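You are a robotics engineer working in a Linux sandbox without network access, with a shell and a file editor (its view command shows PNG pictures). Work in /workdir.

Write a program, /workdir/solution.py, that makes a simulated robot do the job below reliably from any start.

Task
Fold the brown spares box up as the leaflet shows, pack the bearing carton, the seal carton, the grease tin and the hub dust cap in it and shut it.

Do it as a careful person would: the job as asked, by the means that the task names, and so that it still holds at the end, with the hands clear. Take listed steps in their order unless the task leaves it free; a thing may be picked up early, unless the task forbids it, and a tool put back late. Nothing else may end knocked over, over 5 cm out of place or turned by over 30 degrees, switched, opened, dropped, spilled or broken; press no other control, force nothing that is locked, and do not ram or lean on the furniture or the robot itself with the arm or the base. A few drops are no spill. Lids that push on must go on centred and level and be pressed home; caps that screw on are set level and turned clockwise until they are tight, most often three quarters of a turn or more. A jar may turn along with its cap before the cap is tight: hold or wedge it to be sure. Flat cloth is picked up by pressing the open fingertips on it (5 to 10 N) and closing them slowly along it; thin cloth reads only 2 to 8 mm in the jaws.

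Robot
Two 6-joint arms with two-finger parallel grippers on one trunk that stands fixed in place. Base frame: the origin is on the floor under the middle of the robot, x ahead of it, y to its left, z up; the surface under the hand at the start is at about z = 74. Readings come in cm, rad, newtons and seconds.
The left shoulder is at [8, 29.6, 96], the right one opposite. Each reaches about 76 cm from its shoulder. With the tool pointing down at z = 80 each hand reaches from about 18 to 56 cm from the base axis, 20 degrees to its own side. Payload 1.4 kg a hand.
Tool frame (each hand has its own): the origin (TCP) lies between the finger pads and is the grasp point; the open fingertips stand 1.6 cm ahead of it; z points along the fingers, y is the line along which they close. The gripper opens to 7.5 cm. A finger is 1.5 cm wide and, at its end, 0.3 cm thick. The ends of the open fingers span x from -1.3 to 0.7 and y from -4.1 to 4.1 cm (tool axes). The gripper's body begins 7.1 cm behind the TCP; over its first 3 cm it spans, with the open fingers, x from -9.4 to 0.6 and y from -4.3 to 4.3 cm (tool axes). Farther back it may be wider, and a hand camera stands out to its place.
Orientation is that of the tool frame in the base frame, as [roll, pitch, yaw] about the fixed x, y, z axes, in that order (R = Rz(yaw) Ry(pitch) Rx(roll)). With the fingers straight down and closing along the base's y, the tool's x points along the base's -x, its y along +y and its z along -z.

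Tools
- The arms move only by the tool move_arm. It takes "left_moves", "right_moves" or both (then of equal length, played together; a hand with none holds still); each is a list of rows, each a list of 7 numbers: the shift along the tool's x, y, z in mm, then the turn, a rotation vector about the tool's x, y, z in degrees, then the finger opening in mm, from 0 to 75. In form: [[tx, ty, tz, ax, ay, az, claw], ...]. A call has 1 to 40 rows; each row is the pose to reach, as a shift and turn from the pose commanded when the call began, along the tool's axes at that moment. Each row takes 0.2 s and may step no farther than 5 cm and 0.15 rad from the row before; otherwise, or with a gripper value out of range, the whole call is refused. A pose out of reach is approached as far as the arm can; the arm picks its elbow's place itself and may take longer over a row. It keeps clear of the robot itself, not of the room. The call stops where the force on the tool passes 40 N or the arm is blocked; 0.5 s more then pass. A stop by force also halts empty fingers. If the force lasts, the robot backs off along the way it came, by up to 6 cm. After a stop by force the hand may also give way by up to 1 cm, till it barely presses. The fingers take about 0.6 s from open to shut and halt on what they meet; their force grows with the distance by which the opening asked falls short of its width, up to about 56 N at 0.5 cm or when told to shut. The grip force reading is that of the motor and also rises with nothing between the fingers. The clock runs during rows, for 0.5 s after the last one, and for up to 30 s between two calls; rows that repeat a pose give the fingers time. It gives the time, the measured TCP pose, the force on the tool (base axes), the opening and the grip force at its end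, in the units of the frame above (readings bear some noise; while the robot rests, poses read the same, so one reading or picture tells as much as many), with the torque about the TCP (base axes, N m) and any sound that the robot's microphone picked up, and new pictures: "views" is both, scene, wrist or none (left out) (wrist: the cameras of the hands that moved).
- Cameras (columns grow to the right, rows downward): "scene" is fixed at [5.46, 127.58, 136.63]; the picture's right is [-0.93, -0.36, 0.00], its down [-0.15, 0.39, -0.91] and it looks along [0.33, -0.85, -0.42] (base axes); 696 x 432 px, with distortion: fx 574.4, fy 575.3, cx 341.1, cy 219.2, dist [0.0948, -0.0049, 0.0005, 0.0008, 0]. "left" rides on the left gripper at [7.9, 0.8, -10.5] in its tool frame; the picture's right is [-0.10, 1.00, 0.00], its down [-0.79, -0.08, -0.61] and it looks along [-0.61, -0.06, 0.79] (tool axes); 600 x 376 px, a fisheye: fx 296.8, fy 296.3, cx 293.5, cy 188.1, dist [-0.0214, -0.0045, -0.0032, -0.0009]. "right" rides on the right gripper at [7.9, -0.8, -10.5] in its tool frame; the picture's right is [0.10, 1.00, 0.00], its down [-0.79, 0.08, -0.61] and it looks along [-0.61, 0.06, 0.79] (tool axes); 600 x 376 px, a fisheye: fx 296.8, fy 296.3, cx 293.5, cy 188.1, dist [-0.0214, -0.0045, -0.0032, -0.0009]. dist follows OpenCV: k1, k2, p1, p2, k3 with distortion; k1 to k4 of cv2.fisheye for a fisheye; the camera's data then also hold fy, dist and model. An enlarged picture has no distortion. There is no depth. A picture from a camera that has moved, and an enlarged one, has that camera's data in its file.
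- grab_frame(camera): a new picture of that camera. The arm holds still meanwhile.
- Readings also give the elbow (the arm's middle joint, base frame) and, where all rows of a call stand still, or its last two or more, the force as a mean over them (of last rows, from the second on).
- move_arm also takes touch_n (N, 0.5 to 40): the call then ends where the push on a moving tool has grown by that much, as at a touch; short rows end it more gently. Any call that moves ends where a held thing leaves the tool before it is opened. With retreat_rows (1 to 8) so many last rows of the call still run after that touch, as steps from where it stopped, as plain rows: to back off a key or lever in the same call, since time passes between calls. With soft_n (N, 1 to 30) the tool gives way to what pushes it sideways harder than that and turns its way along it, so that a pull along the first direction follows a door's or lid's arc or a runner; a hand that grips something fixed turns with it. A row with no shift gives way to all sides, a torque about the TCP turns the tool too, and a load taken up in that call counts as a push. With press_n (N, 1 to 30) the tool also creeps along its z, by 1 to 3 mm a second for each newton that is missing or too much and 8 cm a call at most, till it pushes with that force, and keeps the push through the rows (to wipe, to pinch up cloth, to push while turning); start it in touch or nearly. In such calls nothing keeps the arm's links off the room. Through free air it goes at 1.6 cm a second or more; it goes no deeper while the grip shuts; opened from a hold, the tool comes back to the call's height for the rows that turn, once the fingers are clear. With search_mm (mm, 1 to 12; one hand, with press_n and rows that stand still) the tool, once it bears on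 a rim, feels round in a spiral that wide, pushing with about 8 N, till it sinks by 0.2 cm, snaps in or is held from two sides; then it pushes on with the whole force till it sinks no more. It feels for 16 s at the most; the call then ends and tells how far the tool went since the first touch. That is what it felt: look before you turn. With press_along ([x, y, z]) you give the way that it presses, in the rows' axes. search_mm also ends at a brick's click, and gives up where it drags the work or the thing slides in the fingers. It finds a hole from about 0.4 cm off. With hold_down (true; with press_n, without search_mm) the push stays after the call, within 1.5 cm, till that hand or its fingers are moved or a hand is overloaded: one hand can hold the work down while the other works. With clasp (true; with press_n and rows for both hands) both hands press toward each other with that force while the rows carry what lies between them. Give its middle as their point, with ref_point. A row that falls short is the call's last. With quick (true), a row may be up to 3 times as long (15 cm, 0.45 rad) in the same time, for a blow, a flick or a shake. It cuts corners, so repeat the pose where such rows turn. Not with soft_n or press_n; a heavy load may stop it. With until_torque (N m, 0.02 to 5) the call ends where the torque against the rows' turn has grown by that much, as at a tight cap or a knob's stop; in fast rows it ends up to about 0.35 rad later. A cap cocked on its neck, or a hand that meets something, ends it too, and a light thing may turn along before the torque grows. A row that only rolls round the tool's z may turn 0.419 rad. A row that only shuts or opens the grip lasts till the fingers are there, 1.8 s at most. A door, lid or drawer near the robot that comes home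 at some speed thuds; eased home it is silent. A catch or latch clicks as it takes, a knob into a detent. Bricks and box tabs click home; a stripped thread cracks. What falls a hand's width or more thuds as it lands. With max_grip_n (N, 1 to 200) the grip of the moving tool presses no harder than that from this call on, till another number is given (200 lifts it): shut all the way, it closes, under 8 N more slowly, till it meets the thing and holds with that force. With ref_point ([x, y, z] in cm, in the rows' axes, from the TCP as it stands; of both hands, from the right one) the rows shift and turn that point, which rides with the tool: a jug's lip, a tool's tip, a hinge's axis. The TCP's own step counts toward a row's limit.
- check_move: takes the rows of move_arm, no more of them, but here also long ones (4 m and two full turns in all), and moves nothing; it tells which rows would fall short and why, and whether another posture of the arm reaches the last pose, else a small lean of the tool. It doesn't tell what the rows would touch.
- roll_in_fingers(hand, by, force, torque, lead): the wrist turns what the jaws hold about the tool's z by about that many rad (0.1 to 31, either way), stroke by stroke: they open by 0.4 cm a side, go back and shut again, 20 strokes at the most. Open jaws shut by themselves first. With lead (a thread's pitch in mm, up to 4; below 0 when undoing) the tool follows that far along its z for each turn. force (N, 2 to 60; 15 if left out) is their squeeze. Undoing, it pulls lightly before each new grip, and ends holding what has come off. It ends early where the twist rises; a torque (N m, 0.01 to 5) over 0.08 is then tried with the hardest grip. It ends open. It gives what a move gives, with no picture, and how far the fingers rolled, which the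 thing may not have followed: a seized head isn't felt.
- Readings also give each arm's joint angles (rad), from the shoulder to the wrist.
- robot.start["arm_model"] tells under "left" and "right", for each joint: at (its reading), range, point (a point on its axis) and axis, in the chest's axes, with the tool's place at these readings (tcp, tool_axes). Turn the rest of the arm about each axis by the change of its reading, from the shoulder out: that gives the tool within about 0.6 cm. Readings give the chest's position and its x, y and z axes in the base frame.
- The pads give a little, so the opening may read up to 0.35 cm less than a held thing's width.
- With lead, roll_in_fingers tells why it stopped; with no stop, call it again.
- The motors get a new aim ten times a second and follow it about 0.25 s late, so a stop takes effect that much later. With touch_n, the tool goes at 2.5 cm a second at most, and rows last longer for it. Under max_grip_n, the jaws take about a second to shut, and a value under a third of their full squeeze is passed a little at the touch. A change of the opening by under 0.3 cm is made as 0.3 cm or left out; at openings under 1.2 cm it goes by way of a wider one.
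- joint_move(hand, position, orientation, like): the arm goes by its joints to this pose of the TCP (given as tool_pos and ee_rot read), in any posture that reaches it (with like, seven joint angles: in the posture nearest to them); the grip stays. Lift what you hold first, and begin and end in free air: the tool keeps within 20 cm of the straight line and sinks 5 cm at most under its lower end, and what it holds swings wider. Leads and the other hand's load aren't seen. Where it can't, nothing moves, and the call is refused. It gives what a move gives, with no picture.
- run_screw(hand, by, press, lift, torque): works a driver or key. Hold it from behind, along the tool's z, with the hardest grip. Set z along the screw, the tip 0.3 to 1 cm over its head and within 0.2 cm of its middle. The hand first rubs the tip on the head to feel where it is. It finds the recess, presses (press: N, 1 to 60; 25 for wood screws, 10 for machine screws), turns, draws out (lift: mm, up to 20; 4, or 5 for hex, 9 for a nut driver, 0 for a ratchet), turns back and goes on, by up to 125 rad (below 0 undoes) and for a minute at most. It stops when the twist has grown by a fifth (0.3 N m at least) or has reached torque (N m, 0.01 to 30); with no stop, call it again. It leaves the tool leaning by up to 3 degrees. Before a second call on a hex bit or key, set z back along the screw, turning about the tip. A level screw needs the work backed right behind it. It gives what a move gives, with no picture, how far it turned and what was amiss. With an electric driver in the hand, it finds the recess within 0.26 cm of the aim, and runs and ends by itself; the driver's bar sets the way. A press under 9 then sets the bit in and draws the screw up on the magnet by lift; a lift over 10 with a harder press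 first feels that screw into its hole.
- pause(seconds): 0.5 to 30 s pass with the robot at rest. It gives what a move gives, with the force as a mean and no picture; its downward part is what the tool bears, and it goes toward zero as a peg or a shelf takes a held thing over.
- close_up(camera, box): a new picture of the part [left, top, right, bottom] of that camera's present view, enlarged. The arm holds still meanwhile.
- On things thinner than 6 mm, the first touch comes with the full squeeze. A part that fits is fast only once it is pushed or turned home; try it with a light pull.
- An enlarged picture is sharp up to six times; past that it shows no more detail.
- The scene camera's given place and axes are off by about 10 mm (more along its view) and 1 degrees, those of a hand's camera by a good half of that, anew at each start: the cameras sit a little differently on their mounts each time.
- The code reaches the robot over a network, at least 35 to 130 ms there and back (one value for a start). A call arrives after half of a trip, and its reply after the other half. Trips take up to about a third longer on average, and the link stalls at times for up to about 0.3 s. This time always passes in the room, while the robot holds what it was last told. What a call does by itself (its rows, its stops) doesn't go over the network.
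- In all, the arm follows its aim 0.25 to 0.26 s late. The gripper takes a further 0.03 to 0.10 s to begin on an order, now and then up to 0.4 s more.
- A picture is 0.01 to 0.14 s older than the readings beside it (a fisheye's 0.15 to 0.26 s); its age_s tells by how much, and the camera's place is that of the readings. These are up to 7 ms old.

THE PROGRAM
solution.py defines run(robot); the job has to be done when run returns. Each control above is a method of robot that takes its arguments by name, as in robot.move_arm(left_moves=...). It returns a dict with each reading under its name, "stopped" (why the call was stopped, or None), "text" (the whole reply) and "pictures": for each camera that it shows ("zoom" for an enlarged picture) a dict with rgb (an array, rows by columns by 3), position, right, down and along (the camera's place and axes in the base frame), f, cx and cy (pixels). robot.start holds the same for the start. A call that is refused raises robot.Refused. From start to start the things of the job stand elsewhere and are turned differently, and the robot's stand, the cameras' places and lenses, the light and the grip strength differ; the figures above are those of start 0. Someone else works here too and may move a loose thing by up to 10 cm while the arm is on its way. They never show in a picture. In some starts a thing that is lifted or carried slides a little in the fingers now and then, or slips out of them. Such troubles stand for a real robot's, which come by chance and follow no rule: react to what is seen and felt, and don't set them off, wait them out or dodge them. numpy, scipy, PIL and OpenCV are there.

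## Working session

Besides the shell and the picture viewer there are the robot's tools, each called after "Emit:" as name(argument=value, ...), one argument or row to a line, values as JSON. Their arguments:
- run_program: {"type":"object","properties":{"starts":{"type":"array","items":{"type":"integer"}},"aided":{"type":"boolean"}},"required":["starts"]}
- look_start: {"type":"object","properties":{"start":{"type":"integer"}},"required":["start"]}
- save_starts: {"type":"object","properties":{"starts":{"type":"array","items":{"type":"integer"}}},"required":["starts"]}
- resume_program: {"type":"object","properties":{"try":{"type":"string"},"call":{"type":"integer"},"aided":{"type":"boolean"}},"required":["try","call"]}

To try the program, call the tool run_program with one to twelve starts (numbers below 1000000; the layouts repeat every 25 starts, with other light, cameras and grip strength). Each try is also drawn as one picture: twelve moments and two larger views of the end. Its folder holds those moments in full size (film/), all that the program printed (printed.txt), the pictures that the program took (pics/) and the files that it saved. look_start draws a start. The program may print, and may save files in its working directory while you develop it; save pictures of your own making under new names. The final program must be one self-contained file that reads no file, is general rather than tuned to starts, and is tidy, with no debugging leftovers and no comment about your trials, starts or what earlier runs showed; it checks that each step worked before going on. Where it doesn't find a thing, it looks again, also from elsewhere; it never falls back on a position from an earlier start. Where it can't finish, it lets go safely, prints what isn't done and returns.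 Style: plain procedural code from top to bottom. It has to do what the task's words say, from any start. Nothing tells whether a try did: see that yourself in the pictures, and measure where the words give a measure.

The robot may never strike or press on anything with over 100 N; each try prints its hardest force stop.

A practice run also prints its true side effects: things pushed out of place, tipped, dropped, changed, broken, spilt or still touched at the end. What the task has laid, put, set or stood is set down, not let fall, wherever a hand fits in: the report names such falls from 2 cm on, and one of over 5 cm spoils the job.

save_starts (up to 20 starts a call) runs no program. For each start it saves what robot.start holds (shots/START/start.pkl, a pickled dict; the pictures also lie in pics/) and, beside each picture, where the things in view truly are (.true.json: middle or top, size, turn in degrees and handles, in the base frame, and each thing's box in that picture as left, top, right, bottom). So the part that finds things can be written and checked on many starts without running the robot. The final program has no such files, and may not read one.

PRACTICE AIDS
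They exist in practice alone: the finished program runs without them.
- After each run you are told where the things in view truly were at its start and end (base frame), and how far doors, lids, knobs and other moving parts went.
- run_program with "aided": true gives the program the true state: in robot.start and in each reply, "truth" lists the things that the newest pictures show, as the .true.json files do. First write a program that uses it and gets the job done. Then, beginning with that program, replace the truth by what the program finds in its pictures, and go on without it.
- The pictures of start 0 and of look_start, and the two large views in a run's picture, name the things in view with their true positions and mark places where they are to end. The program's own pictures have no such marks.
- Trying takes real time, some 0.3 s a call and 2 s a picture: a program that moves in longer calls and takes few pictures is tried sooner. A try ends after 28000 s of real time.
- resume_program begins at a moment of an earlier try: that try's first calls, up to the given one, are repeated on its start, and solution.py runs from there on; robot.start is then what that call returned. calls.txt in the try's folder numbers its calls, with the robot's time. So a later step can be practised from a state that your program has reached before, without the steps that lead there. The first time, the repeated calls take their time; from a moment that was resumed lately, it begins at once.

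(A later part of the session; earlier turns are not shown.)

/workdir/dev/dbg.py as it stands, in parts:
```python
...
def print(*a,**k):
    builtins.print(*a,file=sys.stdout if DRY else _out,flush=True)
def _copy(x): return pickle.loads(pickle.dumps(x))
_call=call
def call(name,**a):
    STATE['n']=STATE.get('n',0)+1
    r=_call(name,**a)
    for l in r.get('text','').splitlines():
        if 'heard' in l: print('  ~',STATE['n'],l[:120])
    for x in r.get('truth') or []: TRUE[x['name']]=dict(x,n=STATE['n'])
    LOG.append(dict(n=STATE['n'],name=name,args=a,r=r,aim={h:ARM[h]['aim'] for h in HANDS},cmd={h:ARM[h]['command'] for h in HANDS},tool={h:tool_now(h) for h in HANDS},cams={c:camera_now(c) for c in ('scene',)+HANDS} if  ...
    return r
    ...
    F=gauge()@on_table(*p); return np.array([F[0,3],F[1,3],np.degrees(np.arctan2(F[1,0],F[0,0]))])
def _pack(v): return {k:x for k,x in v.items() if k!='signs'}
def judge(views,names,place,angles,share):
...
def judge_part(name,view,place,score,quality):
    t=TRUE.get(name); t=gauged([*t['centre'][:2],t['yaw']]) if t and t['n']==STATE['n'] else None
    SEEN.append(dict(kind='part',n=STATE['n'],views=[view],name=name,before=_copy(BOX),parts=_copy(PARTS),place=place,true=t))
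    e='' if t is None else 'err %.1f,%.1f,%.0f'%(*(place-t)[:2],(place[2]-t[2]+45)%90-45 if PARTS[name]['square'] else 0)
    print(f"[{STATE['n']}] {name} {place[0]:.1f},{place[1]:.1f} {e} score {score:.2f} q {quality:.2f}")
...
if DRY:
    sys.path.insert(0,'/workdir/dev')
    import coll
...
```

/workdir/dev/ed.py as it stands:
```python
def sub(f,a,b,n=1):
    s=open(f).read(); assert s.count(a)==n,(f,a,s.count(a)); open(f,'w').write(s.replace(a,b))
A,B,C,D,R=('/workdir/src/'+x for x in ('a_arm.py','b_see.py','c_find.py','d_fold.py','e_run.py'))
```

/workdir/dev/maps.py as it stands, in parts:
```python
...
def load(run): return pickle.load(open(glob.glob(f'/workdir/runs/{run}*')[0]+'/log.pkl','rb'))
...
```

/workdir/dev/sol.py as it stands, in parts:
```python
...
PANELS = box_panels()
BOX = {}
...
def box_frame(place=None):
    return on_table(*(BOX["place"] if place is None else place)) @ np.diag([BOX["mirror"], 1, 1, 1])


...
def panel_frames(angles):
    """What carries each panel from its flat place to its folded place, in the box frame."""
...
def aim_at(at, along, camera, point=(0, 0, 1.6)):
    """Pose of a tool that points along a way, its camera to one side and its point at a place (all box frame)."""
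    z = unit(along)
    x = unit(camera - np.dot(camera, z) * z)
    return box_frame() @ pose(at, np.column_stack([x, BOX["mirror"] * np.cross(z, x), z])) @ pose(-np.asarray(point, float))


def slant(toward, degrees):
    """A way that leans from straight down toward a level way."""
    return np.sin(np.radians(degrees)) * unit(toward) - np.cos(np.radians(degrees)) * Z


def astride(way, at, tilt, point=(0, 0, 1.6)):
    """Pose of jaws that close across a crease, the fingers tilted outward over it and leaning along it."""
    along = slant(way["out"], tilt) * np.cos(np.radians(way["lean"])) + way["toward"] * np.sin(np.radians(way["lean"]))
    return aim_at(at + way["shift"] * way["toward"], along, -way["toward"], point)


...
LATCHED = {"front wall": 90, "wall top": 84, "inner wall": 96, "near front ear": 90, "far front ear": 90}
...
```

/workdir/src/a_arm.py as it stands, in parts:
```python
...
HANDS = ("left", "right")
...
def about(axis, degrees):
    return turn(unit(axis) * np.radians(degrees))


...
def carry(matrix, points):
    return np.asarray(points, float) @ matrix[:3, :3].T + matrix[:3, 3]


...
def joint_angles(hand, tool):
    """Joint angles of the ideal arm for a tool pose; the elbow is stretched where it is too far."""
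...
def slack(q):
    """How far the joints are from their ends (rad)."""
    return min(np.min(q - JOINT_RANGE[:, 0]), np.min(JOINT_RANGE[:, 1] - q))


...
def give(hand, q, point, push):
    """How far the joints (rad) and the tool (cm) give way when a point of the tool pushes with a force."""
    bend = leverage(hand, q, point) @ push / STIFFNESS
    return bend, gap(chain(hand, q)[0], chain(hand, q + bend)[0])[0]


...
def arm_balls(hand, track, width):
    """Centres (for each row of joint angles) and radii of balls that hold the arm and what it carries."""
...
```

```bash
cd /workdir; ls runs | grep 061; free -g | head -2; df -h /workdir | tail -1; grep -E 'Try|Not|Trace|route|calls|cut|off its' runs/061_start*/out.txt | cut -c9-170; for s in 1 6 12 13 14; do tail -n 2 runs/061_start$s/out.txt 2>/dev/null | cut -c1-150; done
```

```text
061_start1
061_start10
061_start11
061_start12
061_start13
061_start14
061_start3
061_start5
061_start6
061_start7
061_start8
061_start9
               total        used        free      shared  buff/cache   available
Mem:               3           0           2           0           0           3
/dev/vda        252G  8.5G   73G  11% /
_start1/out.txt:cut short: stopped in row 18 (right hand): the held thing left the tool; the commanded pose is now the measured one
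_start10/out.txt:cut short: stopped in row 4 (left hand): the held thing left the tool; the commanded pose is now the measured one
_start10/out.txt:cut short: stopped in row 6 (left hand): the force on the tool passed its limit at 40 N (the readings are from after the stop); the commanded pos
_start10/out.txt:Trying again: a move was cut short: stopped in row 6 (left hand): the force on the tool passed its limit at 40 N (the readings are from after the
_start10/out.txt:cut short: stopped in row 28 (right hand): the arm was blocked; the commanded pose is now the measured one
_start10/out.txt:Trying again: the right hand is at the end of its reach.
_start10/out.txt:Trying again: the right hand is at the end of its reach.
_start10/out.txt:Trying again: the right hand is at the end of its reach.
_start10/out.txt:  route left spare -0.2 ends -1.2 3.4
_start10/out.txt:Trying again: the right hand is at the end of its reach.
_start10/out.txt:Trying again: the right hand is at the end of its reach.
_start10/out.txt:Trying again: the right hand is at the end of its reach.
_start10/out.txt:Trying again: the box has moved.
_start10/out.txt:Trying again: the box has moved.
_start10/out.txt:Trying again: the box has moved.
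_start10/out.txt:Trying again: the right hand is at the end of its reach.
_start10/out.txt:  route left spare -0.3 ends -1.2 3.5
_start10/out.txt:Not finished: shutting the lid could not be done.
_start10/out.txt:calls 714 t 1768 cpu 131
_start11/out.txt:cut short: stopped in row 6 (right hand): the held thing left the tool; the commanded pose is now the measured one
_start11/out.txt:Trying again: the hub dust cap slipped out of the fingers.
_start11/out.txt:cut short: stopped in row 4 (right hand): the held thing left the tool; the commanded pose is now the measured one
_start11/out.txt:Trying again: the left hand is at the end of its reach.
_start11/out.txt:Trying again: the left hand is at the end of its reach.
_start11/out.txt:  route right spare -0.2 ends -1.4 3.8
_start11/out.txt:Trying again: the left hand is at the end of its reach.
_start11/out.txt:Trying again: the box has moved.
_start11/out.txt:Trying again: the left hand is at the end of its reach.
_start11/out.txt:Trying again: the left hand is at the end of its reach.
_start11/out.txt:Not finished: shutting the lid could not be done.
_start11/out.txt:calls 740 t 1903 cpu 135
_start12/out.txt:cut short: stopped in row 7 (right hand): the held thing left the tool; the commanded pose is now the measured one
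_start12/out.txt:cut short: stopped in row 6 (left hand): the held thing left the tool; the commanded pose is now the measured one
_start12/out.txt:cut short: stopped in row 18 (left hand): the held thing left the tool; the commanded pose is now the measured one
_start12/out.txt:cut short: stopped in row 28 (left hand): the arm was blocked; the commanded pose is now the measured one
_start13/out.txt:cut short: stopped in row 3 (right hand): the held thing left the tool; the commanded pose is now the measured one
_start13/out.txt:cut short: stopped in row 28 (right hand): the arm was blocked; the commanded pose is now the measured one
_start14/out.txt:cut short: stopped in row 6 (left hand): the held thing left the tool; the commanded pose is now the measured one
_start14/out.txt:cut short: stopped in row 3 (left hand): the held thing left the tool; the commanded pose is now the measured one
_start14/out.txt:cut short: stopped in row 18 (left hand): the held thing left the tool; the commanded pose is now the measured one
_start14/out.txt:cut short: stopped in row 28 (left hand): the arm was blocked; the commanded pose is now the measured one
_start14/out.txt:Trying again: the box has moved.
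_start14/out.txt:Trying again: the box has moved.
_start3/out.txt:cut short: stopped in row 7 (right hand): the held thing left the tool; the commanded pose is now the measured one
_start3/out.txt:cut short: stopped in row 18 (left hand): the held thing left the tool; the commanded pose is now the measured one
_start3/out.txt:calls 545 t 1318 cpu 101
_start5/out.txt:cut short: stopped in row 17 (left hand): the held thing left the tool; the commanded pose is now the measured one
_start5/out.txt:cut short: stopped in row 28 (left hand): the arm was blocked; the commanded pose is now the measured one
_start5/out.txt:calls 584 t 1442 cpu 107
_start6/out.txt:cut short: stopped in row 7 (left hand): the held thing left the tool; the commanded pose is now the measured one
_start6/out.txt:cut short: stopped in row 9 (left hand): the held thing left the tool; the commanded pose is now the measured one
_start6/out.txt:cut short: stopped in row 7 (right hand): the held thing left the tool; the commanded pose is now the measured one
_start6/out.txt:cut short: stopped in row 18 (right hand): the held thing left the tool; the commanded pose is now the measured one
_start7/out.txt:cut short: stopped in row 7 (right hand): the held thing left the tool; the commanded pose is now the measured one
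_start7/out.txt:cut short: stopped in row 7 (right hand): the held thing left the tool; the commanded pose is now the measured one
_start7/out.txt:cut short: stopped in row 4 (left hand): the held thing left the tool; the commanded pose is now the measured one
_start7/out.txt:cut short: stopped in row 28 (left hand): the arm was blocked; the commanded pose is now the measured one
_start7/out.txt:calls 580 t 1380 cpu 105
_start8/out.txt:cut short: stopped in row 18 (left hand): the held thing left the tool; the commanded pose is now the measured one
_start8/out.txt:calls 522 t 1275 cpu 99
_start9/out.txt:cut short: stopped in row 3 (right hand): the held thing left the tool; the commanded pose is now the measured one
_start9/out.txt:Trying again: the hub dust cap slipped out of the fingers.
_start9/out.txt:cut short: stopped in row 7 (right hand): the held thing left the tool; the commanded pose is now the measured one
_start9/out.txt:calls 596 t 1459 cpu 111
    check left [ 0.1 -0.1  0.4] gain 901
[530] t1273 pack seal carton: 39.3,-2.2,-22 err 0.0,0.0,0.1 sh 0.93 B=28(32) lid=26(21) flap=47(51)
[520] seal carton 49.8,42.2 err -0.4,0.0,0 score 0.00 q 0.96
    check left [-0.1  0.1  0.3] gain 1566
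    check left [-0.1  0.1  0.8] gain 798
[532] pack seal carton
[541] t1286 pack seal carton: 39.6,-2.4,-22 err 0.1,0.0,-0.4 sh 0.96 B=28(30) lid=24(22) flap=48(51)
    check right [-0.2 -0.1 -0.6] gain 263
    check left [ 0.7 -1.2 -0.2] gain 11933
Trying again: the box has moved.
```

```bash
cd /workdir && python3 - <<'E'
import sys; sys.path.insert(0,'/workdir/dev')
from ed import *
G='/workdir/dev/dbg.py'
sub(G,"_call=call\n","""class _Packed:
    def __init__(s,a,kind): s.b=cv2.imencode(kind,a,[cv2.IMWRITE_JPEG_QUALITY,96,cv2.IMWRITE_JPEG_SAMPLING_FACTOR,cv2.IMWRITE_JPEG_SAMPLING_FACTOR_444] if kind=='.jpg' else [])[1]
    def __reduce__(s): return eval,("__import__('cv2').imdecode(b,-1)",{'b':s.b})
def _light(r):
    if not r.get('pictures'): return r
    return dict(r,pictures={k:dict(p,rgb=_Packed(p['rgb'],'.jpg')) for k,p in r['pictures'].items()})
_call=call
""")
sub(G,"name=name,args=a,r=r,","name=name,args=a,r=_light(r),")
sub(G,"def _pack(v): return {k:x for k,x in v.items() if k!='signs'}","def _pack(v): return dict({k:x for k,x in v.items() if k!='signs'},rgb=_Packed(v['rgb'],'.jpg'),free=_Packed(v['free'],'.png'))")
sub(G,"views=[view],name=name","views=[_pack(view)],name=name")
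E
tail -n 62 runs/061_start11/out.txt | grep -v '^  way' | cut -c1-190 | head -44
```

```text
[540] grease tin 48.4,-44.0 err -0.2,-0.1,0 score 1.50 q 1.00
  grip grease tin 3.0 0 12
[543] grease tin 48.5,-44.1 err -0.0,-0.2,0 score 0.00 q 1.00
    check right [-0.3 -0.2  1.2] gain 225
[552] pack hub dust cap
[554] hub dust cap 32.3,-44.8 err -0.4,0.1,0 score 1.15 q 0.96
  grip hub dust cap 3.0 0 12
[557] hub dust cap 32.3,-44.6 err -0.4,0.3,0 score 0.00 q 0.80
    check right [-0.3 -0.1  0.6] gain 4209
[570] t1398 pack hub dust cap: 39.3,1.9,-157 err 0.1,0.0,-0.9 sh 0.94 B=32(31) lid=21(22) flap=52(51)
    check left [-0.3  0.   0.3] gain 154
    (578) backed: box 40.4,2.5,-153 B=91 lid=39 fW=88 | l tip(0.0 -9.7 3.1) F(-0 4 -1) o0.0 r tip(-1.6 8.1 7.6) F(-3 -9 -9) o7.29
    (581) tucked: box 38.7,4.9,-157 fBe=93 B=89 lid=41 flap=62 fW=86 | l tip(-0.2 -6.3 8.3) F(-1 -1 3) o3.15
[587] t1458 shutting the lid: 38.3,4.7,-161 err 0.2,-0.2,-0.2 sh 0.83 B=59(47) lid=2(23) flap=38(62) fW=92(84)
    check left [-0.1  0.1 -0.8] gain 824
[597] t1485 shutting the lid: 38.5,2.6,-158 err 0.1,-0.5,-0.5 sh 0.86 B=59(42) lid=2(22) flap=39(62) fW=92(84)
    check left [-0.4  0.4  0.1] gain 1230
    (605) backed: box 39.8,3.4,-154 B=91 lid=39 fW=84 | l tip(-0.2 -9.8 3.0) F(-0 5 -1) o0.0 r tip(-1.7 8.0 7.5) F(-3 -9 -9) o7.32
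    (608) tucked: box 38.6,5.4,-157 fBe=93 B=90 lid=40 flap=69 | l tip(0.1 -6.4 8.1) F(-0 -2 3) o3.3
[614] t1547 shutting the lid: 38.0,5.1,-159 err 0.2,-0.3,-0.2 sh 0.78 B=61(48) lid=0(23) flap=4(69) fW=92(82)
    check left [ 0.1  0.1 -1. ] gain 917
[624] t1575 shutting the lid: 38.8,2.8,-158 err 0.1,-0.2,0.6 sh 0.80 B=60(43) lid=1(23) flap=-6(69) fW=92(82)
    check left [-1.4 -0.2 -1.2] gain 1079
    (632) backed: box 40.1,3.4,-155 top=81 B=91 lid=40 fW=82 | l tip(-0.2 -9.7 3.2) F(-0 4 -1) o0.0 r tip(-1.7 8.1 7.6) F(-3 -9 -8) o7.23
Trying again: the left hand is at the end of its reach.
[640] t1620 shutting the lid: 39.0,4.4,-154 err 0.4,-0.5,2.1 sh 0.71 B=60(70) lid=7(24) flap=-44(69) fW=92(82)
    check left [-0.6  0.4 -2.5] gain 4367
    (648) backed: box 39.9,4.9,-152 top=80 B=91 lid=40 fW=82 | l tip(-0.1 -9.7 3.0) F(-0 3 -0) o0.0 r tip(-1.3 8.2 7.4) F(-3 -9 -9) o7.29
Trying again: the left hand is at the end of its reach.
  route right spare -0.2 ends -1.4 3.8
[656] t1667 shutting the lid: 38.5,5.8,-151 err 0.4,-0.5,2.6 sh 0.67 B=60(70) lid=7(24) flap=-44(70) fW=92(81)
[660] t1675 shutting the lid: 38.2,6.1,-153 err 0.2,-0.2,0.4 sh 0.71 B=56(70) lid=9(24) flap=-21(70) fW=92(81)
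    check left [ 0.   0.2 -0.1] gain 1056
[670] t1704 shutting the lid: 39.0,2.6,-157 err 0.1,-0.3,0.3 sh 0.80 B=56(44) lid=9(24) flap=-22(70) fW=92(81)
    check left [-0.3  0.3 -0.4] gain 1250
    (678) backed: box 40.3,3.3,-154 top=80 inn=99 B=91 lid=39 fW=81 | l tip(-0.2 -9.8 3.2) F(-0 5 -1) o0.0 r tip(-1.7 8.1 7.5) F(-3 -8 -8) o7.29
Trying again: the left hand is at the end of its reach.
[686] t1748 shutting the lid: 39.0,4.5,-154 err 0.2,-0.3,2.1 sh 0.72 B=56(70) lid=10(24) flap=-43(70) fW=92(81)
    check left [-0.1  0.3 -2.2] gain 3089
[696] t1777 shutting the lid: 39.6,1.7,-155 err 0.3,-1.0,2.4 sh 0.78 B=56(43) lid=10(23) flap=-36(70) fW=92(81)
    check left [-0.7  0.9 -2. ] gain 5036
Trying again: the box has moved.
[705] t1802 shutting the lid: 39.6,1.8,-156 err 0.3,-0.9,1.4 sh 0.80 B=56(43) lid=10(23) flap=-31(70) fW=92(81)
    check left [-0.6  0.8 -1.3] gain 3942
```

```bash
cd /workdir && cat dev/zc; python3 - <<'E'
import pickle,glob
for run in sorted(glob.glob('/workdir/runs/06[01]_start*')):
    try: L=pickle.load(open(run+'/log.pkl','rb'))['log']
    except Exception: continue
    T={}; done=False
    for e in L:
        t={x['name'][17:]:x['now'] for x in e['r'].get('truth') or [] if 'now' in x}
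        if t.get('back wall',0)>60 and t.get('lid flap',0)>30 and e['n']>450 and not done:
            m=e['box']['mirror']; n,f=('right','left')[::m]
            print(run[14:],e['n'],'before',*[f"{k}={T.get(v)}" for k,v in dict(nS=n+' side',fS=f+' side',nBe=n+' back ear',fBe=f+' back ear',nW=n+' lid wing',fW=f+' lid wing').items()],end=' | ')
            done=e['n']
        T.update(t)
        if done and e['n']==done+3: print('B',T['back wall'],'lid',T['lid'])
E
```

```text
#!/usr/bin/env python3
# dev/zc cols first last [halfwidth cm] [x y z box frame] : crops of scene pictures round the box, last run
import sys,glob,os,pickle,numpy as np,cv2
sys.path.insert(0,'/workdir/dev')
from sol import *
a=sys.argv[1:]
d=max(glob.glob('/workdir/runs/*'),key=os.path.getmtime)
L=pickle.load(open(d+'/log.pkl','rb'))['log']
cols=int(a[0]); r=float(a[3]) if len(a)>3 else 20; at=[float(v) for v in a[4:7]] if len(a)>4 else [0,0,4]
ims=[]; W=1320//cols
for e in L:
    if not(int(a[1])<=e['n']<=int(a[2])): continue
    p=(e['r'].get('pictures') or {}).get('scene')
    if p is None: continue
    P=carry(on_table(*e['box']['place']),at); C=e['cams']['scene']
    u,v=project(p,C,P); s=p['f']*r/np.linalg.norm(P-C[:3,3])
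    k=W/(2*s); M=np.array([[k,0,W/2-k*u],[0,k,W*.375-k*v]])
    im=cv2.warpAffine(p['rgb'],M,(W,int(W*.75)),flags=cv2.INTER_CUBIC); cv2.putText(im,str(e['n']),(3,14),0,0.5,(255,255,0),1); ims.append(im)
h,w=ims[0].shape[:2]; rows=(len(ims)+cols-1)//cols
o=np.zeros((h*rows,w*cols,3),np.uint8)
for k,i in enumerate(ims): o[h*(k//cols):h*(k//cols)+h,w*(k%cols):w*(k%cols)+w]=i
cv2.imwrite('/tmp/a.png',o[...,::-1]); print(len(ims),o.shape)
060_start0 569 before nS=88.8 fS=90.2 nBe=93.6 fBe=92.4 nW=89.3 fW=91.1 | B 86.6 lid 81.4
060_start2 538 before nS=88.7 fS=90.1 nBe=94.3 fBe=89.4 nW=90.7 fW=87.9 | B 89.4 lid 77.1
060_start4 493 before nS=88.8 fS=90.7 nBe=93.4 fBe=90.2 nW=89.4 fW=90.1 | B 89.2 lid 79.5
061_start10 559 before nS=88.8 fS=91.4 nBe=93.9 fBe=93.2 nW=89.3 fW=89.7 | B 72.6 lid 38.5
061_start11 579 before nS=88.7 fS=91.3 nBe=94.7 fBe=94.6 nW=89.1 fW=87.8 | B 76.9 lid 49.5
061_start3 532 before nS=88.9 fS=89.2 nBe=91.8 fBe=91.3 nW=88.6 fW=87.0 | B 89.3 lid 76.6
061_start5 571 before nS=88.6 fS=90.2 nBe=93.5 fBe=90.5 nW=88.8 fW=89.5 | B 87.8 lid 80.7
061_start7 567 before nS=88.8 fS=90.0 nBe=93.9 fBe=92.1 nW=89.9 fW=89.3 | B 88.3 lid 80.3
061_start8 509 before nS=88.7 fS=89.9 nBe=94.0 fBe=91.7 nW=89.9 fW=87.1 | B 88.5 lid 77.4
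061_start9 583 before nS=88.8 fS=89.3 nBe=94.2 fBe=92.3 nW=88.3 fW=84.9 | B 87.9 lid 80.1
```

```bash
cd /workdir && cat > /tmp/h.py <<'E'
import pickle,glob,sys
for run in sys.argv[2:]:
    d=pickle.load(open(f'/workdir/runs/{run}/log.pkl','rb')); L=d['log']; m=d['BOX']['mirror']; n,f=('right','left')[::m]
    M=pickle.load(open(f'/workdir/runs/{run}/marks.pkl','rb'))['marks']
    name=sys.argv[1].replace('near',n).replace('far',f); h=[]; last=None; st=None
    for e in L:
        if e['n']-1 in M and M[e['n']-1]['STATE']['stage']!=st: st=M[e['n']-1]['STATE']['stage']; h.append('<'+st.replace('the ','')[:9]+'>') if last else 0
        for x in e['r'].get('truth') or []:
            if x['name'].endswith(name) and (last is None or abs(x['now']-last)>0.55): last=x['now']; h.append(f"{e['n']}:{last:.1f}")
    print(run,*h)
E
python3 /tmp/h.py 'far side' 061_start10 061_start11 061_start3 061_start8; python3 /tmp/h.py 'near side' 061_start11;  python3 /tmp/h.py 'far lid wing' 061_start9 061_start5 061_start8
```

```text
061_start10 1:0.0 186:6.4 187:14.1 188:5.7 202:7.5 203:11.7 204:18.5 205:27.1 206:48.1 207:65.8 209:39.5 210:31.9 219:33.7 220:65.0 221:143.2 222:153.6 224:151.5 225:89.8 <lifting i> <ears> 290:87.9 291:86.1 306:86.8 310:87.4 <front wal> 343:88.1 345:88.8 <far lid w> 362:91.5 <near lid > <back wall> <pack grea> <pack hub > <pack bear> <pack seal> <shutting >
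061_start11 3:0.0 217:6.9 218:16.6 219:27.1 220:23.4 221:40.6 222:57.6 224:26.2 237:27.5 238:65.5 239:143.8 240:151.7 242:150.4 243:88.7 <lifting i> <ears> 309:87.0 <front wal> 363:87.7 367:88.3 369:89.0 <far lid w> 381:90.8 382:91.4 <near lid > <back wall> <pack bear> <pack seal> <pack grea> <pack hub > <shutting > 582:90.7 690:91.3
061_start3 3:0.0 170:7.2 171:16.6 172:27.9 173:9.2 185:16.0 186:25.8 187:36.3 188:34.4 189:52.0 190:62.7 191:35.2 192:32.3 203:41.0 204:62.9 205:144.6 206:150.2 208:149.6 209:88.5 <lifting i> <ears> 261:86.1 262:87.9 278:86.5 281:87.1 <front wal> 314:87.8 318:88.4 321:89.1 <far lid w> <near lid > <back wall> <pack bear> <pack seal> <pack grea> <pack hub > <shutting >
061_start8 5:0.0 154:7.7 155:17.5 156:8.1 167:9.3 168:15.4 169:24.0 170:31.2 171:51.8 172:68.9 174:42.8 175:33.7 184:37.0 185:66.4 186:144.0 187:151.5 189:150.6 190:89.1 <lifting i> <ears> 241:86.5 242:87.5 257:88.2 258:86.2 <front wal> 294:87.2 296:87.9 301:89.0 <far lid w> 316:89.6 <near lid > <back wall> <pack bear> <pack seal> <pack grea> <pack hub > <shutting >
061_start11 1:0.0 173:5.9 174:14.8 175:25.2 176:24.2 177:42.1 178:58.9 180:33.1 181:25.1 190:27.4 191:65.6 192:143.6 193:150.3 195:149.5 196:88.5 <far side > 204:87.6 <lifting i> <ears> 297:86.8 <front wal> 362:87.5 364:88.1 369:89.0 <far lid w> <near lid > <back wall> <pack bear> <pack seal> <pack grea> <pack hub > <shutting >
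061_start9 1:0.0 399:7.5 400:17.6 401:28.7 402:24.9 403:42.2 404:59.6 406:33.2 407:25.6 416:30.2 417:49.3 418:147.8 422:87.9 <near lid > <back wall> 508:84.9 <pack bear> <pack seal> <pack grea> <pack hub > <shutting > 585:87.4 589:88.0
061_start5 1:0.0 385:7.2 386:17.3 387:28.2 388:25.3 389:42.7 390:60.2 392:33.9 393:29.0 402:36.3 403:66.7 404:150.3 405:151.4 408:89.9 <near lid > <back wall> <pack bear> <pack seal> <pack grea> <pack hub > <shutting >
061_start8 1:0.0 327:1.4 328:6.3 329:12.9 330:21.9 331:43.1 332:59.9 334:34.2 335:27.8 344:40.3 345:64.1 346:149.9 347:153.0 349:151.8 350:88.2 <near lid > <back wall> 434:87.1 <pack bear> <pack seal> <pack grea> <pack hub > <shutting > 511:88.0
```

```bash
cd /workdir && python3 - <<'E'
import glob,re,numpy as np
R=[]
for f in sorted(glob.glob('/workdir/runs/06[01]_start*/out.txt')):
    st=''
    for l in open(f):
        m=re.match(r'\[(\d+)\] (t\d+ )?([a-z ]+)',l)
        if m: st=m[1]+' '+m[3]
        m=re.match(r'\s+check (\w+) \[(.*)\] gain (-?\d+)',l)
        if m:
            v=np.array(m[2].split(),float); s=np.linalg.norm(v*[1,1,.3]); R.append(s)
            if s>0.95 and 'shutting' not in st: print(f[14:-8],st,m[1],v,m[3])
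print(len(R),np.percentile(R,[50,90,99]))
E
grep -B7 -A8 'force on the tool passed' runs/061_start10/out.txt | cut -c1-170 | head -24;  python3 dev/pinches.py 'runs/061_start[35789]' | grep -E ' [0-9.-]+/[012]\*? +\|'
```

```text
060_start0 149 the near side wall left [-2.  -2.3  3.7] 1516
060_start0 414 the near lid wing left [-0.6 -0.7  1. ] 2051
060_start5 427 the near lid wing left [-0.7 -0.6  1. ] 1835
061_start10 524 bearing carton  left [ 2.6 -1.5 -1. ] 1454
061_start14 472 bearing carton  left [ 0.6 -1.2 -0.7] 12762
061_start14 512 bearing carton  left [ 0.7 -1.2 -0.2] 11933
061_start3 498 grease tin  right [-1.   0.6 -0.4] 5404
478 [0.24103942 0.50962728 1.39643956]
[164] t345 the near side wall: 41.9,3.6,42 err 0.0,-0.0,0.1 sh 0.98 nFe=0(-0) nBe=2(0) nS=24(24)
  way near side left [0, -1] 15 0 2.9
    check left [-0. -0.  0.] gain 40
    (173) hard: box 43.1,4.1,43 nFe=-35 nBe=-36 nS=150 | l tip(4.7 0.0 1.4) F(-5 -1 -23) o0.23
[179] t385 the near side wall: 41.4,3.6,42 err 0.1,-0.0,0.7 sh 0.97 nFe=-17(-16) nBe=-16(-17) nS=88(88)
  way far side left [0, -1] 0 -4 6
    check left [-0.3  0.1 -0.1] gain 792
cut short: stopped in row 6 (left hand): the force on the tool passed its limit at 40 N (the readings are from after the stop); the commanded pose is now the measured one
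Trying again: a move was cut short: stopped in row 6 (left hand): the force on the tool passed its limit at 40 N (the readings are from after the stop); the commanded pos
[196] t418 the far side wall: 41.0,3.1,42 err 0.1,0.1,0.7 sh 0.97 fFe=0(0) fBe=3(0) fS=4(6)
  way far side left [0, -1] 0 -4 6
    check left [-0.2  0.  -0.1] gain 983
    (208) pinched: box 41.7,3.5,42 fS=66 | l tip(-8.0 3.8 0.2) F(-1 -1 -12) o4.83
[214] t455 the far side wall: 40.8,3.0,42 err 0.0,-0.1,0.5 sh 0.97 fFe=0(0) fBe=2(0) fS=38(32)
  way far side left [0, -1] 15 0 3.6
    check left [ 0.1  0.4 -0.6] gain 1481
    (223) hard: box 41.6,3.2,41 fFe=-48 fBe=-49 fS=154 | l tip(-4.3 -0.5 1.4) F(2 -1 -25) o0.25
061/3 169 r 46  2.10/16 2.06/16 1.99/16 1.52/11 0.08/0 | left side 0>9
061/3 184 r 46  2.02/16 1.95/16 1.84/15 1.20/10 0.26/16 0.26/16 -0.10/2* | left side 9>32
061/5 192 r 46  1.81/17 1.78/16 1.73/16 1.22/11 -0.09/0 | left side 0>8
061/5 251 l 49  1.65/17 1.63/16 1.54/16 1.01/13 0.42/16 0.11/6 -0.11/0 | inner wall 0>21
061/5 269 l 49  1.43/16 1.01/13 0.37/11 0.00/3 -0.11/0 | 
061/7 134 r 46  2.06/16 2.03/16 1.95/16 1.67/14 -0.13/0 | right side 0>9
061/7 185 r 46  1.95/16 1.95/16 1.87/16 1.48/11 -0.10/0 | left side 0>8
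061/7 200 r 46  1.82/16 1.77/15 1.69/16 0.73/10 0.29/16 0.26/16 -0.08/2* | left side 8>32
061/7 245 l 49  1.79/15 1.73/16 1.68/16 1.21/12 0.51/16 0.12/7 0.15/0* 0.04/0 | inner wall 0>18
061/7 266 l 49  1.55/14 1.40/16 1.11/13 0.20/10 -0.01/6 -0.16/0 | inner wall 18>34
061/8 153 r 46  2.27/18 2.23/16 2.15/17 -0.15/0 | left side 0>8
061/8 210 l 49  1.74/20 1.66/19 0.98/12 0.42/18 0.30/11 0.15/4 -0.01/0 | 
061/9 205 r 46  2.30/17 2.26/16 2.20/16 1.90/14 0.65/7 0.28/16 -0.01/0* | left side 0>20
061/9 268 l 49  1.96/16 1.90/16 1.86/16 1.33/13 0.18/9 0.08/6 -0.02/2 | inner wall 0>24
061/9 286 l 49  1.37/16 1.04/12 0.31/12 0.08/5 -0.08/0 | 
```

```bash
cd /workdir && python3 dev/pinches.py 'runs/061_start[35789]' | cut -c1-110;  python3 dev/pinches.py 'runs/061_start1[01]' | cut -c1-110
```

```text
061/3 135 r 46  1.88/16 1.84/16 1.77/16 1.27/12 0.30/16 0.26/20 0.15/14 0.12/13 | right side 0>27
061/3 169 r 46  2.10/16 2.06/16 1.99/16 1.52/11 0.08/0 | left side 0>9
061/3 184 r 46  2.02/16 1.95/16 1.84/15 1.20/10 0.26/16 0.26/16 -0.10/2* | left side 9>32
061/3 229 l 49  1.86/16 1.83/16 1.75/16 1.39/12 0.46/15 0.24/13 -0.12/4 -0.12/3 | inner wall 0>20
061/3 347 l 38  2.00/16 1.93/16 1.89/15 1.32/10 0.27/15 0.20/11 0.17/15 0.09/10 | 
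061/3 381 l 38  1.68/16 1.64/16 1.61/16 1.21/13 0.27/16 0.20/12 0.17/15 0.09/12 | right lid wing 0>26
061/3 425 r 38  2.09/16 2.05/16 1.98/15 1.37/10 0.33/15 0.29/16 0.18/15 0.15/13 | 
061/5 157 r 46  1.95/16 1.90/16 1.81/16 1.73/17 1.00/8 0.33/22 0.33/18 0.27/16 0.22/14 | right side 0>27
061/5 192 r 46  1.81/17 1.78/16 1.73/16 1.22/11 -0.09/0 | left side 0>8
061/5 207 r 46  2.04/16 2.01/17 1.90/16 1.08/9 0.27/18 0.27/17 0.13/12 0.13/10 | left side 8>33
061/5 251 l 49  1.65/17 1.63/16 1.54/16 1.01/13 0.42/16 0.11/6 -0.11/0 | inner wall 0>21
061/5 269 l 49  1.43/16 1.01/13 0.37/11 0.00/3 -0.11/0 | 
061/5 384 l 38  2.13/16 2.11/16 2.02/16 1.29/12 0.29/15 0.17/17 0.17/11 0.15/10 | 
061/5 420 l 38  1.88/17 1.85/17 1.77/16 1.46/14 0.40/13 0.20/11 0.20/12 0.20/11 | right lid wing 0>25
061/5 464 r 38  1.81/16 1.78/16 1.72/17 1.05/11 0.27/17 0.27/17 0.18/15 0.13/12 | 
061/7 134 r 46  2.06/16 2.03/16 1.95/16 1.67/14 -0.13/0 | right side 0>9
061/7 149 r 46  1.82/17 1.77/15 1.67/16 1.22/12 0.26/16 0.26/16 -0.05/4* -0.02/6 | right side 9>33
061/7 185 r 46  1.95/16 1.95/16 1.87/16 1.48/11 -0.10/0 | left side 0>8
061/7 200 r 46  1.82/16 1.77/15 1.69/16 0.73/10 0.29/16 0.26/16 -0.08/2* | left side 8>32
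061/7 245 l 49  1.79/15 1.73/16 1.68/16 1.21/12 0.51/16 0.12/7 0.15/0* 0.04/0 | inner wall 0>18
061/7 266 l 49  1.55/14 1.40/16 1.11/13 0.20/10 -0.01/6 -0.16/0 | inner wall 18>34
061/7 380 l 38  1.89/16 1.86/16 1.76/15 1.11/11 0.20/12 0.20/12 0.17/16 0.07/10 | 
061/7 416 l 38  1.68/16 1.66/16 1.60/16 1.16/13 0.28/15 0.20/10 0.15/14 0.10/11 | right lid wing 0>25
061/7 460 r 38  1.74/16 1.71/16 1.66/16 1.17/12 0.26/15 0.23/16 0.13/14 0.10/12 | 
061/8 120 r 46  1.44/12 1.21/18 1.15/16 0.40/16 0.30/16 0.19/15 0.13/12 | right side 0>26
061/8 153 r 46  2.27/18 2.23/16 2.15/17 -0.15/0 | left side 0>8
061/8 167 r 46  1.54/13 1.35/18 0.65/11 0.36/15 0.28/19 0.18/14 0.11/10 | left side 8>34
061/8 210 l 49  1.74/20 1.66/19 0.98/12 0.42/18 0.30/11 0.15/4 -0.01/0 | 
061/8 327 l 38  1.08/11 0.52/18 0.50/17 0.39/16 0.20/15 0.18/14 0.10/10 | 
061/8 360 l 38  1.46/14 1.22/15 0.79/15 0.39/15 0.15/12 0.15/12 0.11/11 | right lid wing 0>28
061/8 403 r 38  2.03/16 2.00/20 1.91/19 0.55/9 0.30/19 0.20/14 0.16/13 | 
061/9 161 r 46  2.07/16 2.03/17 1.97/16 1.64/14 0.22/14 0.22/15 0.22/14 0.19/13 | right side 0>25
061/9 205 r 46  2.30/17 2.26/16 2.20/16 1.90/14 0.65/7 0.28/16 -0.01/0* | left side 0>20
061/9 225 r 46  1.47/15 1.31/17 1.01/14 0.22/12 -0.05/15 -0.14/10 -0.18/8 | left side 20>40
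061/9 268 l 49  1.96/16 1.90/16 1.86/16 1.33/13 0.18/9 0.08/6 -0.02/2 | inner wall 0>24
061/9 286 l 49  1.37/16 1.04/12 0.31/12 0.08/5 -0.08/0 | 
061/9 398 l 38  1.95/16 1.95/17 1.85/16 1.35/12 0.29/15 0.20/8 0.20/8 0.20/9 | 
061/9 432 l 38  1.68/17 1.65/17 1.58/17 1.32/15 0.29/18 0.20/12 0.20/12 0.20/12 | right lid wing 0>24
061/9 476 r 38  2.09/17 2.06/16 1.99/17 1.63/14 0.41/8 0.27/17 0.21/16 0.18/15 | 
061/10 149 l 46  1.93/18 1.90/18 1.85/19 0.68/10 0.32/20 0.25/16 -0.07/0* -0.13/0 | left side 0>24
061/10 185 l 46  1.60/16 1.57/19 1.55/17 1.07/0* | 
061/10 202 l 46  0.80/7 0.35/20 0.35/20 0.35/20 0.30/18 0.23/14 0.23/13 | right side 6>32
061/10 245 r 49  1.63/19 1.60/17 0.98/13 0.46/18 0.33/12 -0.12/1 | inner wall -0>24
061/10 262 r 49  0.48/10 0.23/12 0.16/8 0.08/4 -0.07/0 | 
061/10 374 r 38  0.55/11 0.45/16 0.39/17 0.34/15 0.20/16 0.17/14 0.07/10 | 
061/10 409 r 38  1.34/13 1.00/16 0.50/16 0.42/17 0.17/13 0.17/13 0.12/10 | left lid wing 0>27
061/10 452 l 38  1.43/12 1.15/20 1.12/18 0.27/14 0.27/20 0.13/13 0.13/12 | 
061/11 172 r 46  1.67/17 1.64/16 1.61/16 1.16/12 0.29/15 0.26/17 0.23/15 0.17/11 | right side 0>25
061/11 216 r 46  2.03/17 2.00/16 1.94/17 1.31/10 0.32/17 0.32/16 0.23/14 -0.04/0* -0.07/0 | left side 0>26
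061/11 263 l 49  1.73/16 1.70/16 1.64/17 1.07/11 0.35/14 0.05/5 -0.01/2 | inner wall 0>24
061/11 281 l 49  1.04/12 0.41/10 0.11/7 0.05/3 -0.07/0 | 
061/11 393 l 38  1.63/14 1.54/17 1.33/15 0.22/12 0.22/14 0.19/11 0.16/10 | 
061/11 426 l 38  1.57/16 1.54/17 1.48/16 0.82/11 0.19/12 0.19/12 0.19/12 0.16/11 | right lid wing 0>27
061/11 470 r 38  1.82/16 1.79/16 1.73/16 1.10/10 0.29/15 0.29/17 0.20/14 0.17/13 | 
```

```bash
cd /workdir && cat > /tmp/r.py <<'E'
import sys; sys.path.insert(0,'/workdir/dev')
from reach import *
base={**dict.fromkeys(PANELS,0.0),'near side':88,'far side':88,'near lid wing':93,'far lid wing':93,'near back ear':94,'far back ear':94,**LATCHED}
def test(at,along,cam,states):
    ms=[]
    for dx,dy,dt in [(2*np.cos(a),2*np.sin(a),t) for a in np.arange(8)*np.pi/4 for t in (-4.5,4.5)]+[(0,0,0)]:
        BOX.update(place=np.add(FOR_LID,[dx,dy,dt]),mirror=1,hands=HANDS,angles=base)
        T=aim_at(np.array(at,float),along,about(Z,cam)@X); q=joint_angles('left',T); ms.append(slack(q))
    c,r=arm_balls('left',q,0); out={}
    for b,l,f in states:
        fr=panel_frames({**base,'back wall':b,'lid':l,'lid flap':f})
        for n in PANELS:
            if n in('floor','back wall'): continue
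            d=(cdist(c[0],carry(box_frame()@fr[n],PANELS[n]['dots'])).min(1)-r).min(); out[n]=min(out.get(n,99),d)
    print(at,np.round(along,2),cam,'slack %.2f %.2f'%(ms[-1],min(ms)),{k:round(float(v),1) for k,v in sorted(out.items(),key=lambda e:e[1])[:4]})
S=[(0,l,70-l) for l in (30,45,57)]
for at,lean,cam in [((0,11.5,.3),20,300),((0,11.5,.3),28,300),((0,11.5,.3),28,285),((0,11.5,.3),20,280),((1,11.3,.3),28,290),((1,11.3,.3),32,290)]: test(at,slant(Y,lean),cam,S)
S=[(20,50,0),(45,42,-15),(70,32,-15),(90,30,-15)]
test((-2.5,-2,.3),np.array([.21,.53,-1]),240,S)
E
python3 /tmp/r.py; python3 /tmp/h.py 'far lid wing' 061_start10 061_start11 061_start3 061_start7 060_start0 060_start2 060_start4| sed 's/.*<near lid >//'
```

```text
(0, 11.5, 0.3) [ 0.    0.34 -0.94] 300 slack 0.58 0.34 {'far back ear': 1.0, 'far lid wing': 1.4, 'near back ear': 2.0, 'lid': 2.1}
(0, 11.5, 0.3) [ 0.    0.47 -0.88] 300 slack 0.85 0.69 {'far back ear': 0.6, 'far lid wing': 1.4, 'near back ear': 1.6, 'lid': 2.5}
(0, 11.5, 0.3) [ 0.    0.47 -0.88] 285 slack 0.86 0.70 {'far back ear': 0.8, 'near back ear': 1.3, 'far lid wing': 2.3, 'lid': 2.5}
(0, 11.5, 0.3) [ 0.    0.34 -0.94] 280 slack 0.59 0.34 {'far back ear': 1.3, 'far lid wing': 1.6, 'near back ear': 1.7, 'lid': 1.7}
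(1, 11.3, 0.3) [ 0.    0.47 -0.88] 290 slack 0.91 0.74 {'near back ear': 0.5, 'far back ear': 1.6, 'lid': 2.7, 'far lid wing': 2.9}
(1, 11.3, 0.3) [ 0.    0.53 -0.85] 290 slack 1.02 0.87 {'near back ear': 0.3, 'far back ear': 1.5, 'lid': 2.7, 'near side': 3.2}
(-2.5, -2, 0.3) [ 0.21  0.53 -1.  ] 240 slack 0.91 0.77 {'far lid wing': -1.1, 'lid': -0.8, 'lid flap': -0.8, 'inner wall': 1.8}
 <back wall> <pack grea> <pack hub > <pack bear> <pack seal> <shutting >
 <back wall> 505:88.1 <pack bear> <pack seal> <pack grea> <pack hub > <shutting > 580:86.3 583:84.4 606:83.6 610:82.4 647:81.7 730:81.1
 <back wall> 457:87.1 <pack bear> <pack seal> <pack grea> <pack hub > <shutting > 539:87.9
 <back wall> <pack bear> <pack seal> <pack grea> <pack hub > <shutting >
 <back wall> <pack bear> <pack seal> <pack grea> <pack hub > <shutting >
 <back wall> 465:87.9 <pack bear> <pack seal> <pack grea> <pack hub > <shutting >
 <back wall> <pack grea> <pack hub > <pack bear> <pack seal> <shutting >
```

```bash
cd /workdir && cat > /tmp/r.py <<'E'
import sys; sys.path.insert(0,'/workdir/dev')
from reach import *
base={**dict.fromkeys(PANELS,0.0),'near side':88,'far side':88,'near lid wing':93,'far lid wing':93,'near back ear':94,'far back ear':94,**LATCHED}
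S=[(45,42,-15),(70,32,-15),(90,27,-15)]
BOX.update(place=np.array(FOR_LID,float),mirror=1,hands=HANDS,angles=base)
way = dict(hand='right', out=Y, toward=-X, lean=38, shift=0)
fr=[panel_frames({**base,'back wall':b,'lid':l,'lid flap':f}) for b,l,f in S]
dots={n:np.vstack([carry(box_frame()@f[n],PANELS[n]['dots']) for f in fr]) for n in PANELS if n not in('floor','back wall')}
trees={n:cKDTree(d) for n,d in dots.items()}
oq=[joint_angles('right',astride(way,carry(f['lid flap'],[0,34.3,.15]),sum(s)-90)) for f,s in zip(fr,S)]
oc,orr=arm_balls('right',oq,0.3)
def test(at,along,cam):
    T=aim_at(np.array(at,float),along,about(Z,cam)@X); q=joint_angles('left',T)
    c,r=arm_balls('left',q,0); out={}
    for n,t in trees.items():
        d=t.query(c[0])[0]-r; out[n]=(round(float(d.min()),1),int(d.argmin()))
    out['arm']=(round(float(min((cdist(c[0],o)-r[:,None]-orr).min() for o in oc)),1),0)
    return min(min(v[0] for v in out.values()),10*(slack(q)-0.15)),at,np.round(along,2).tolist(),cam,round(slack(q),2),round(give('left',q,1.6*Z,-22*Z)[1],1),dict(sorted(out.items(),key=lambda e:e[1])[:4])
print(test((-2.5,-2,.3),np.array([.21,.53,-1]),240))
R=[test((x,y,.3),np.array([a,b,-1]),cam) for x in (-2.5,0,2) for y in (-2,-1) for a in (-.3,-.1,.1,.3) for b in (.45,.55,.65) for cam in range(210,350,20)]
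R.sort(key=lambda r:-r[0])
for r in R[:10]: print(r)
E
python3 /tmp/r.py
```

```text
(-1.0, (-2.5, -2, 0.3), [0.21, 0.53, -1.0], 240, np.float64(0.91), np.float64(10.0), {'far lid wing': (-1.0, 11), 'lid': (0.0, 11), 'lid flap': (0.1, 11), 'wall top': (1.8, 28)})
(1.3, (0, -2, 0.3), [-0.1, 0.65, -1.0], 290, np.float64(0.91), np.float64(11.8), {'wall top': (1.3, 31), 'inner wall': (1.3, 31), 'lid flap': (1.4, 11), 'arm': (1.5, 0)})
(1.3, (0, -2, 0.3), [0.1, 0.65, -1.0], 250, np.float64(0.94), np.float64(11.6), {'wall top': (1.3, 28), 'inner wall': (1.3, 28), 'lid': (1.4, 11), 'lid flap': (1.4, 11)})
(1.2, (-2.5, -2, 0.3), [-0.1, 0.65, -1.0], 270, np.float64(0.94), np.float64(12.6), {'lid flap': (1.2, 11), 'lid': (1.3, 11), 'far lid wing': (1.5, 39), 'arm': (1.8, 0)})
(1.2, (-2.5, -2, 0.3), [-0.1, 0.65, -1.0], 290, np.float64(0.98), np.float64(11.9), {'far lid wing': (1.2, 19), 'wall top': (1.3, 31), 'inner wall': (1.3, 31), 'lid flap': (1.6, 11)})
(1.1, (0, -2, 0.3), [0.1, 0.65, -1.0], 270, np.float64(1.0), np.float64(10.6), {'far lid wing': (1.1, 11), 'lid': (1.2, 11), 'lid flap': (1.2, 11), 'wall top': (1.9, 17)})
(1.0, (2, -2, 0.3), [0.1, 0.65, -1.0], 270, np.float64(0.94), np.float64(10.6), {'lid flap': (1.0, 11), 'lid': (1.1, 11), 'arm': (1.3, 0), 'wall top': (1.9, 17)})
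(0.9, (-2.5, -2, 0.3), [-0.3, 0.65, -1.0], 310, np.float64(0.88), np.float64(13.3), {'front wall': (0.9, 31), 'wall top': (0.9, 31), 'inner wall': (0.9, 31), 'far front ear': (1.2, 31)})
(0.9, (-2.5, -1, 0.3), [-0.3, 0.65, -1.0], 310, np.float64(0.92), np.float64(13.5), {'wall top': (0.9, 31), 'inner wall': (0.9, 31), 'far lid wing': (1.1, 19), 'front wall': (1.2, 31)})
(0.9, (0, -2, 0.3), [-0.3, 0.65, -1.0], 310, np.float64(0.81), np.float64(13.1), {'front wall': (0.9, 31), 'wall top': (0.9, 31), 'inner wall': (0.9, 31), 'arm': (1.3, 0)})
(0.9, (0, -2, 0.3), [-0.1, 0.55, -1.0], 310, np.float64(0.99), np.float64(10.9), {'lid flap': (0.9, 11), 'wall top': (0.9, 31), 'inner wall': (0.9, 31), 'lid': (1.0, 11)})
```

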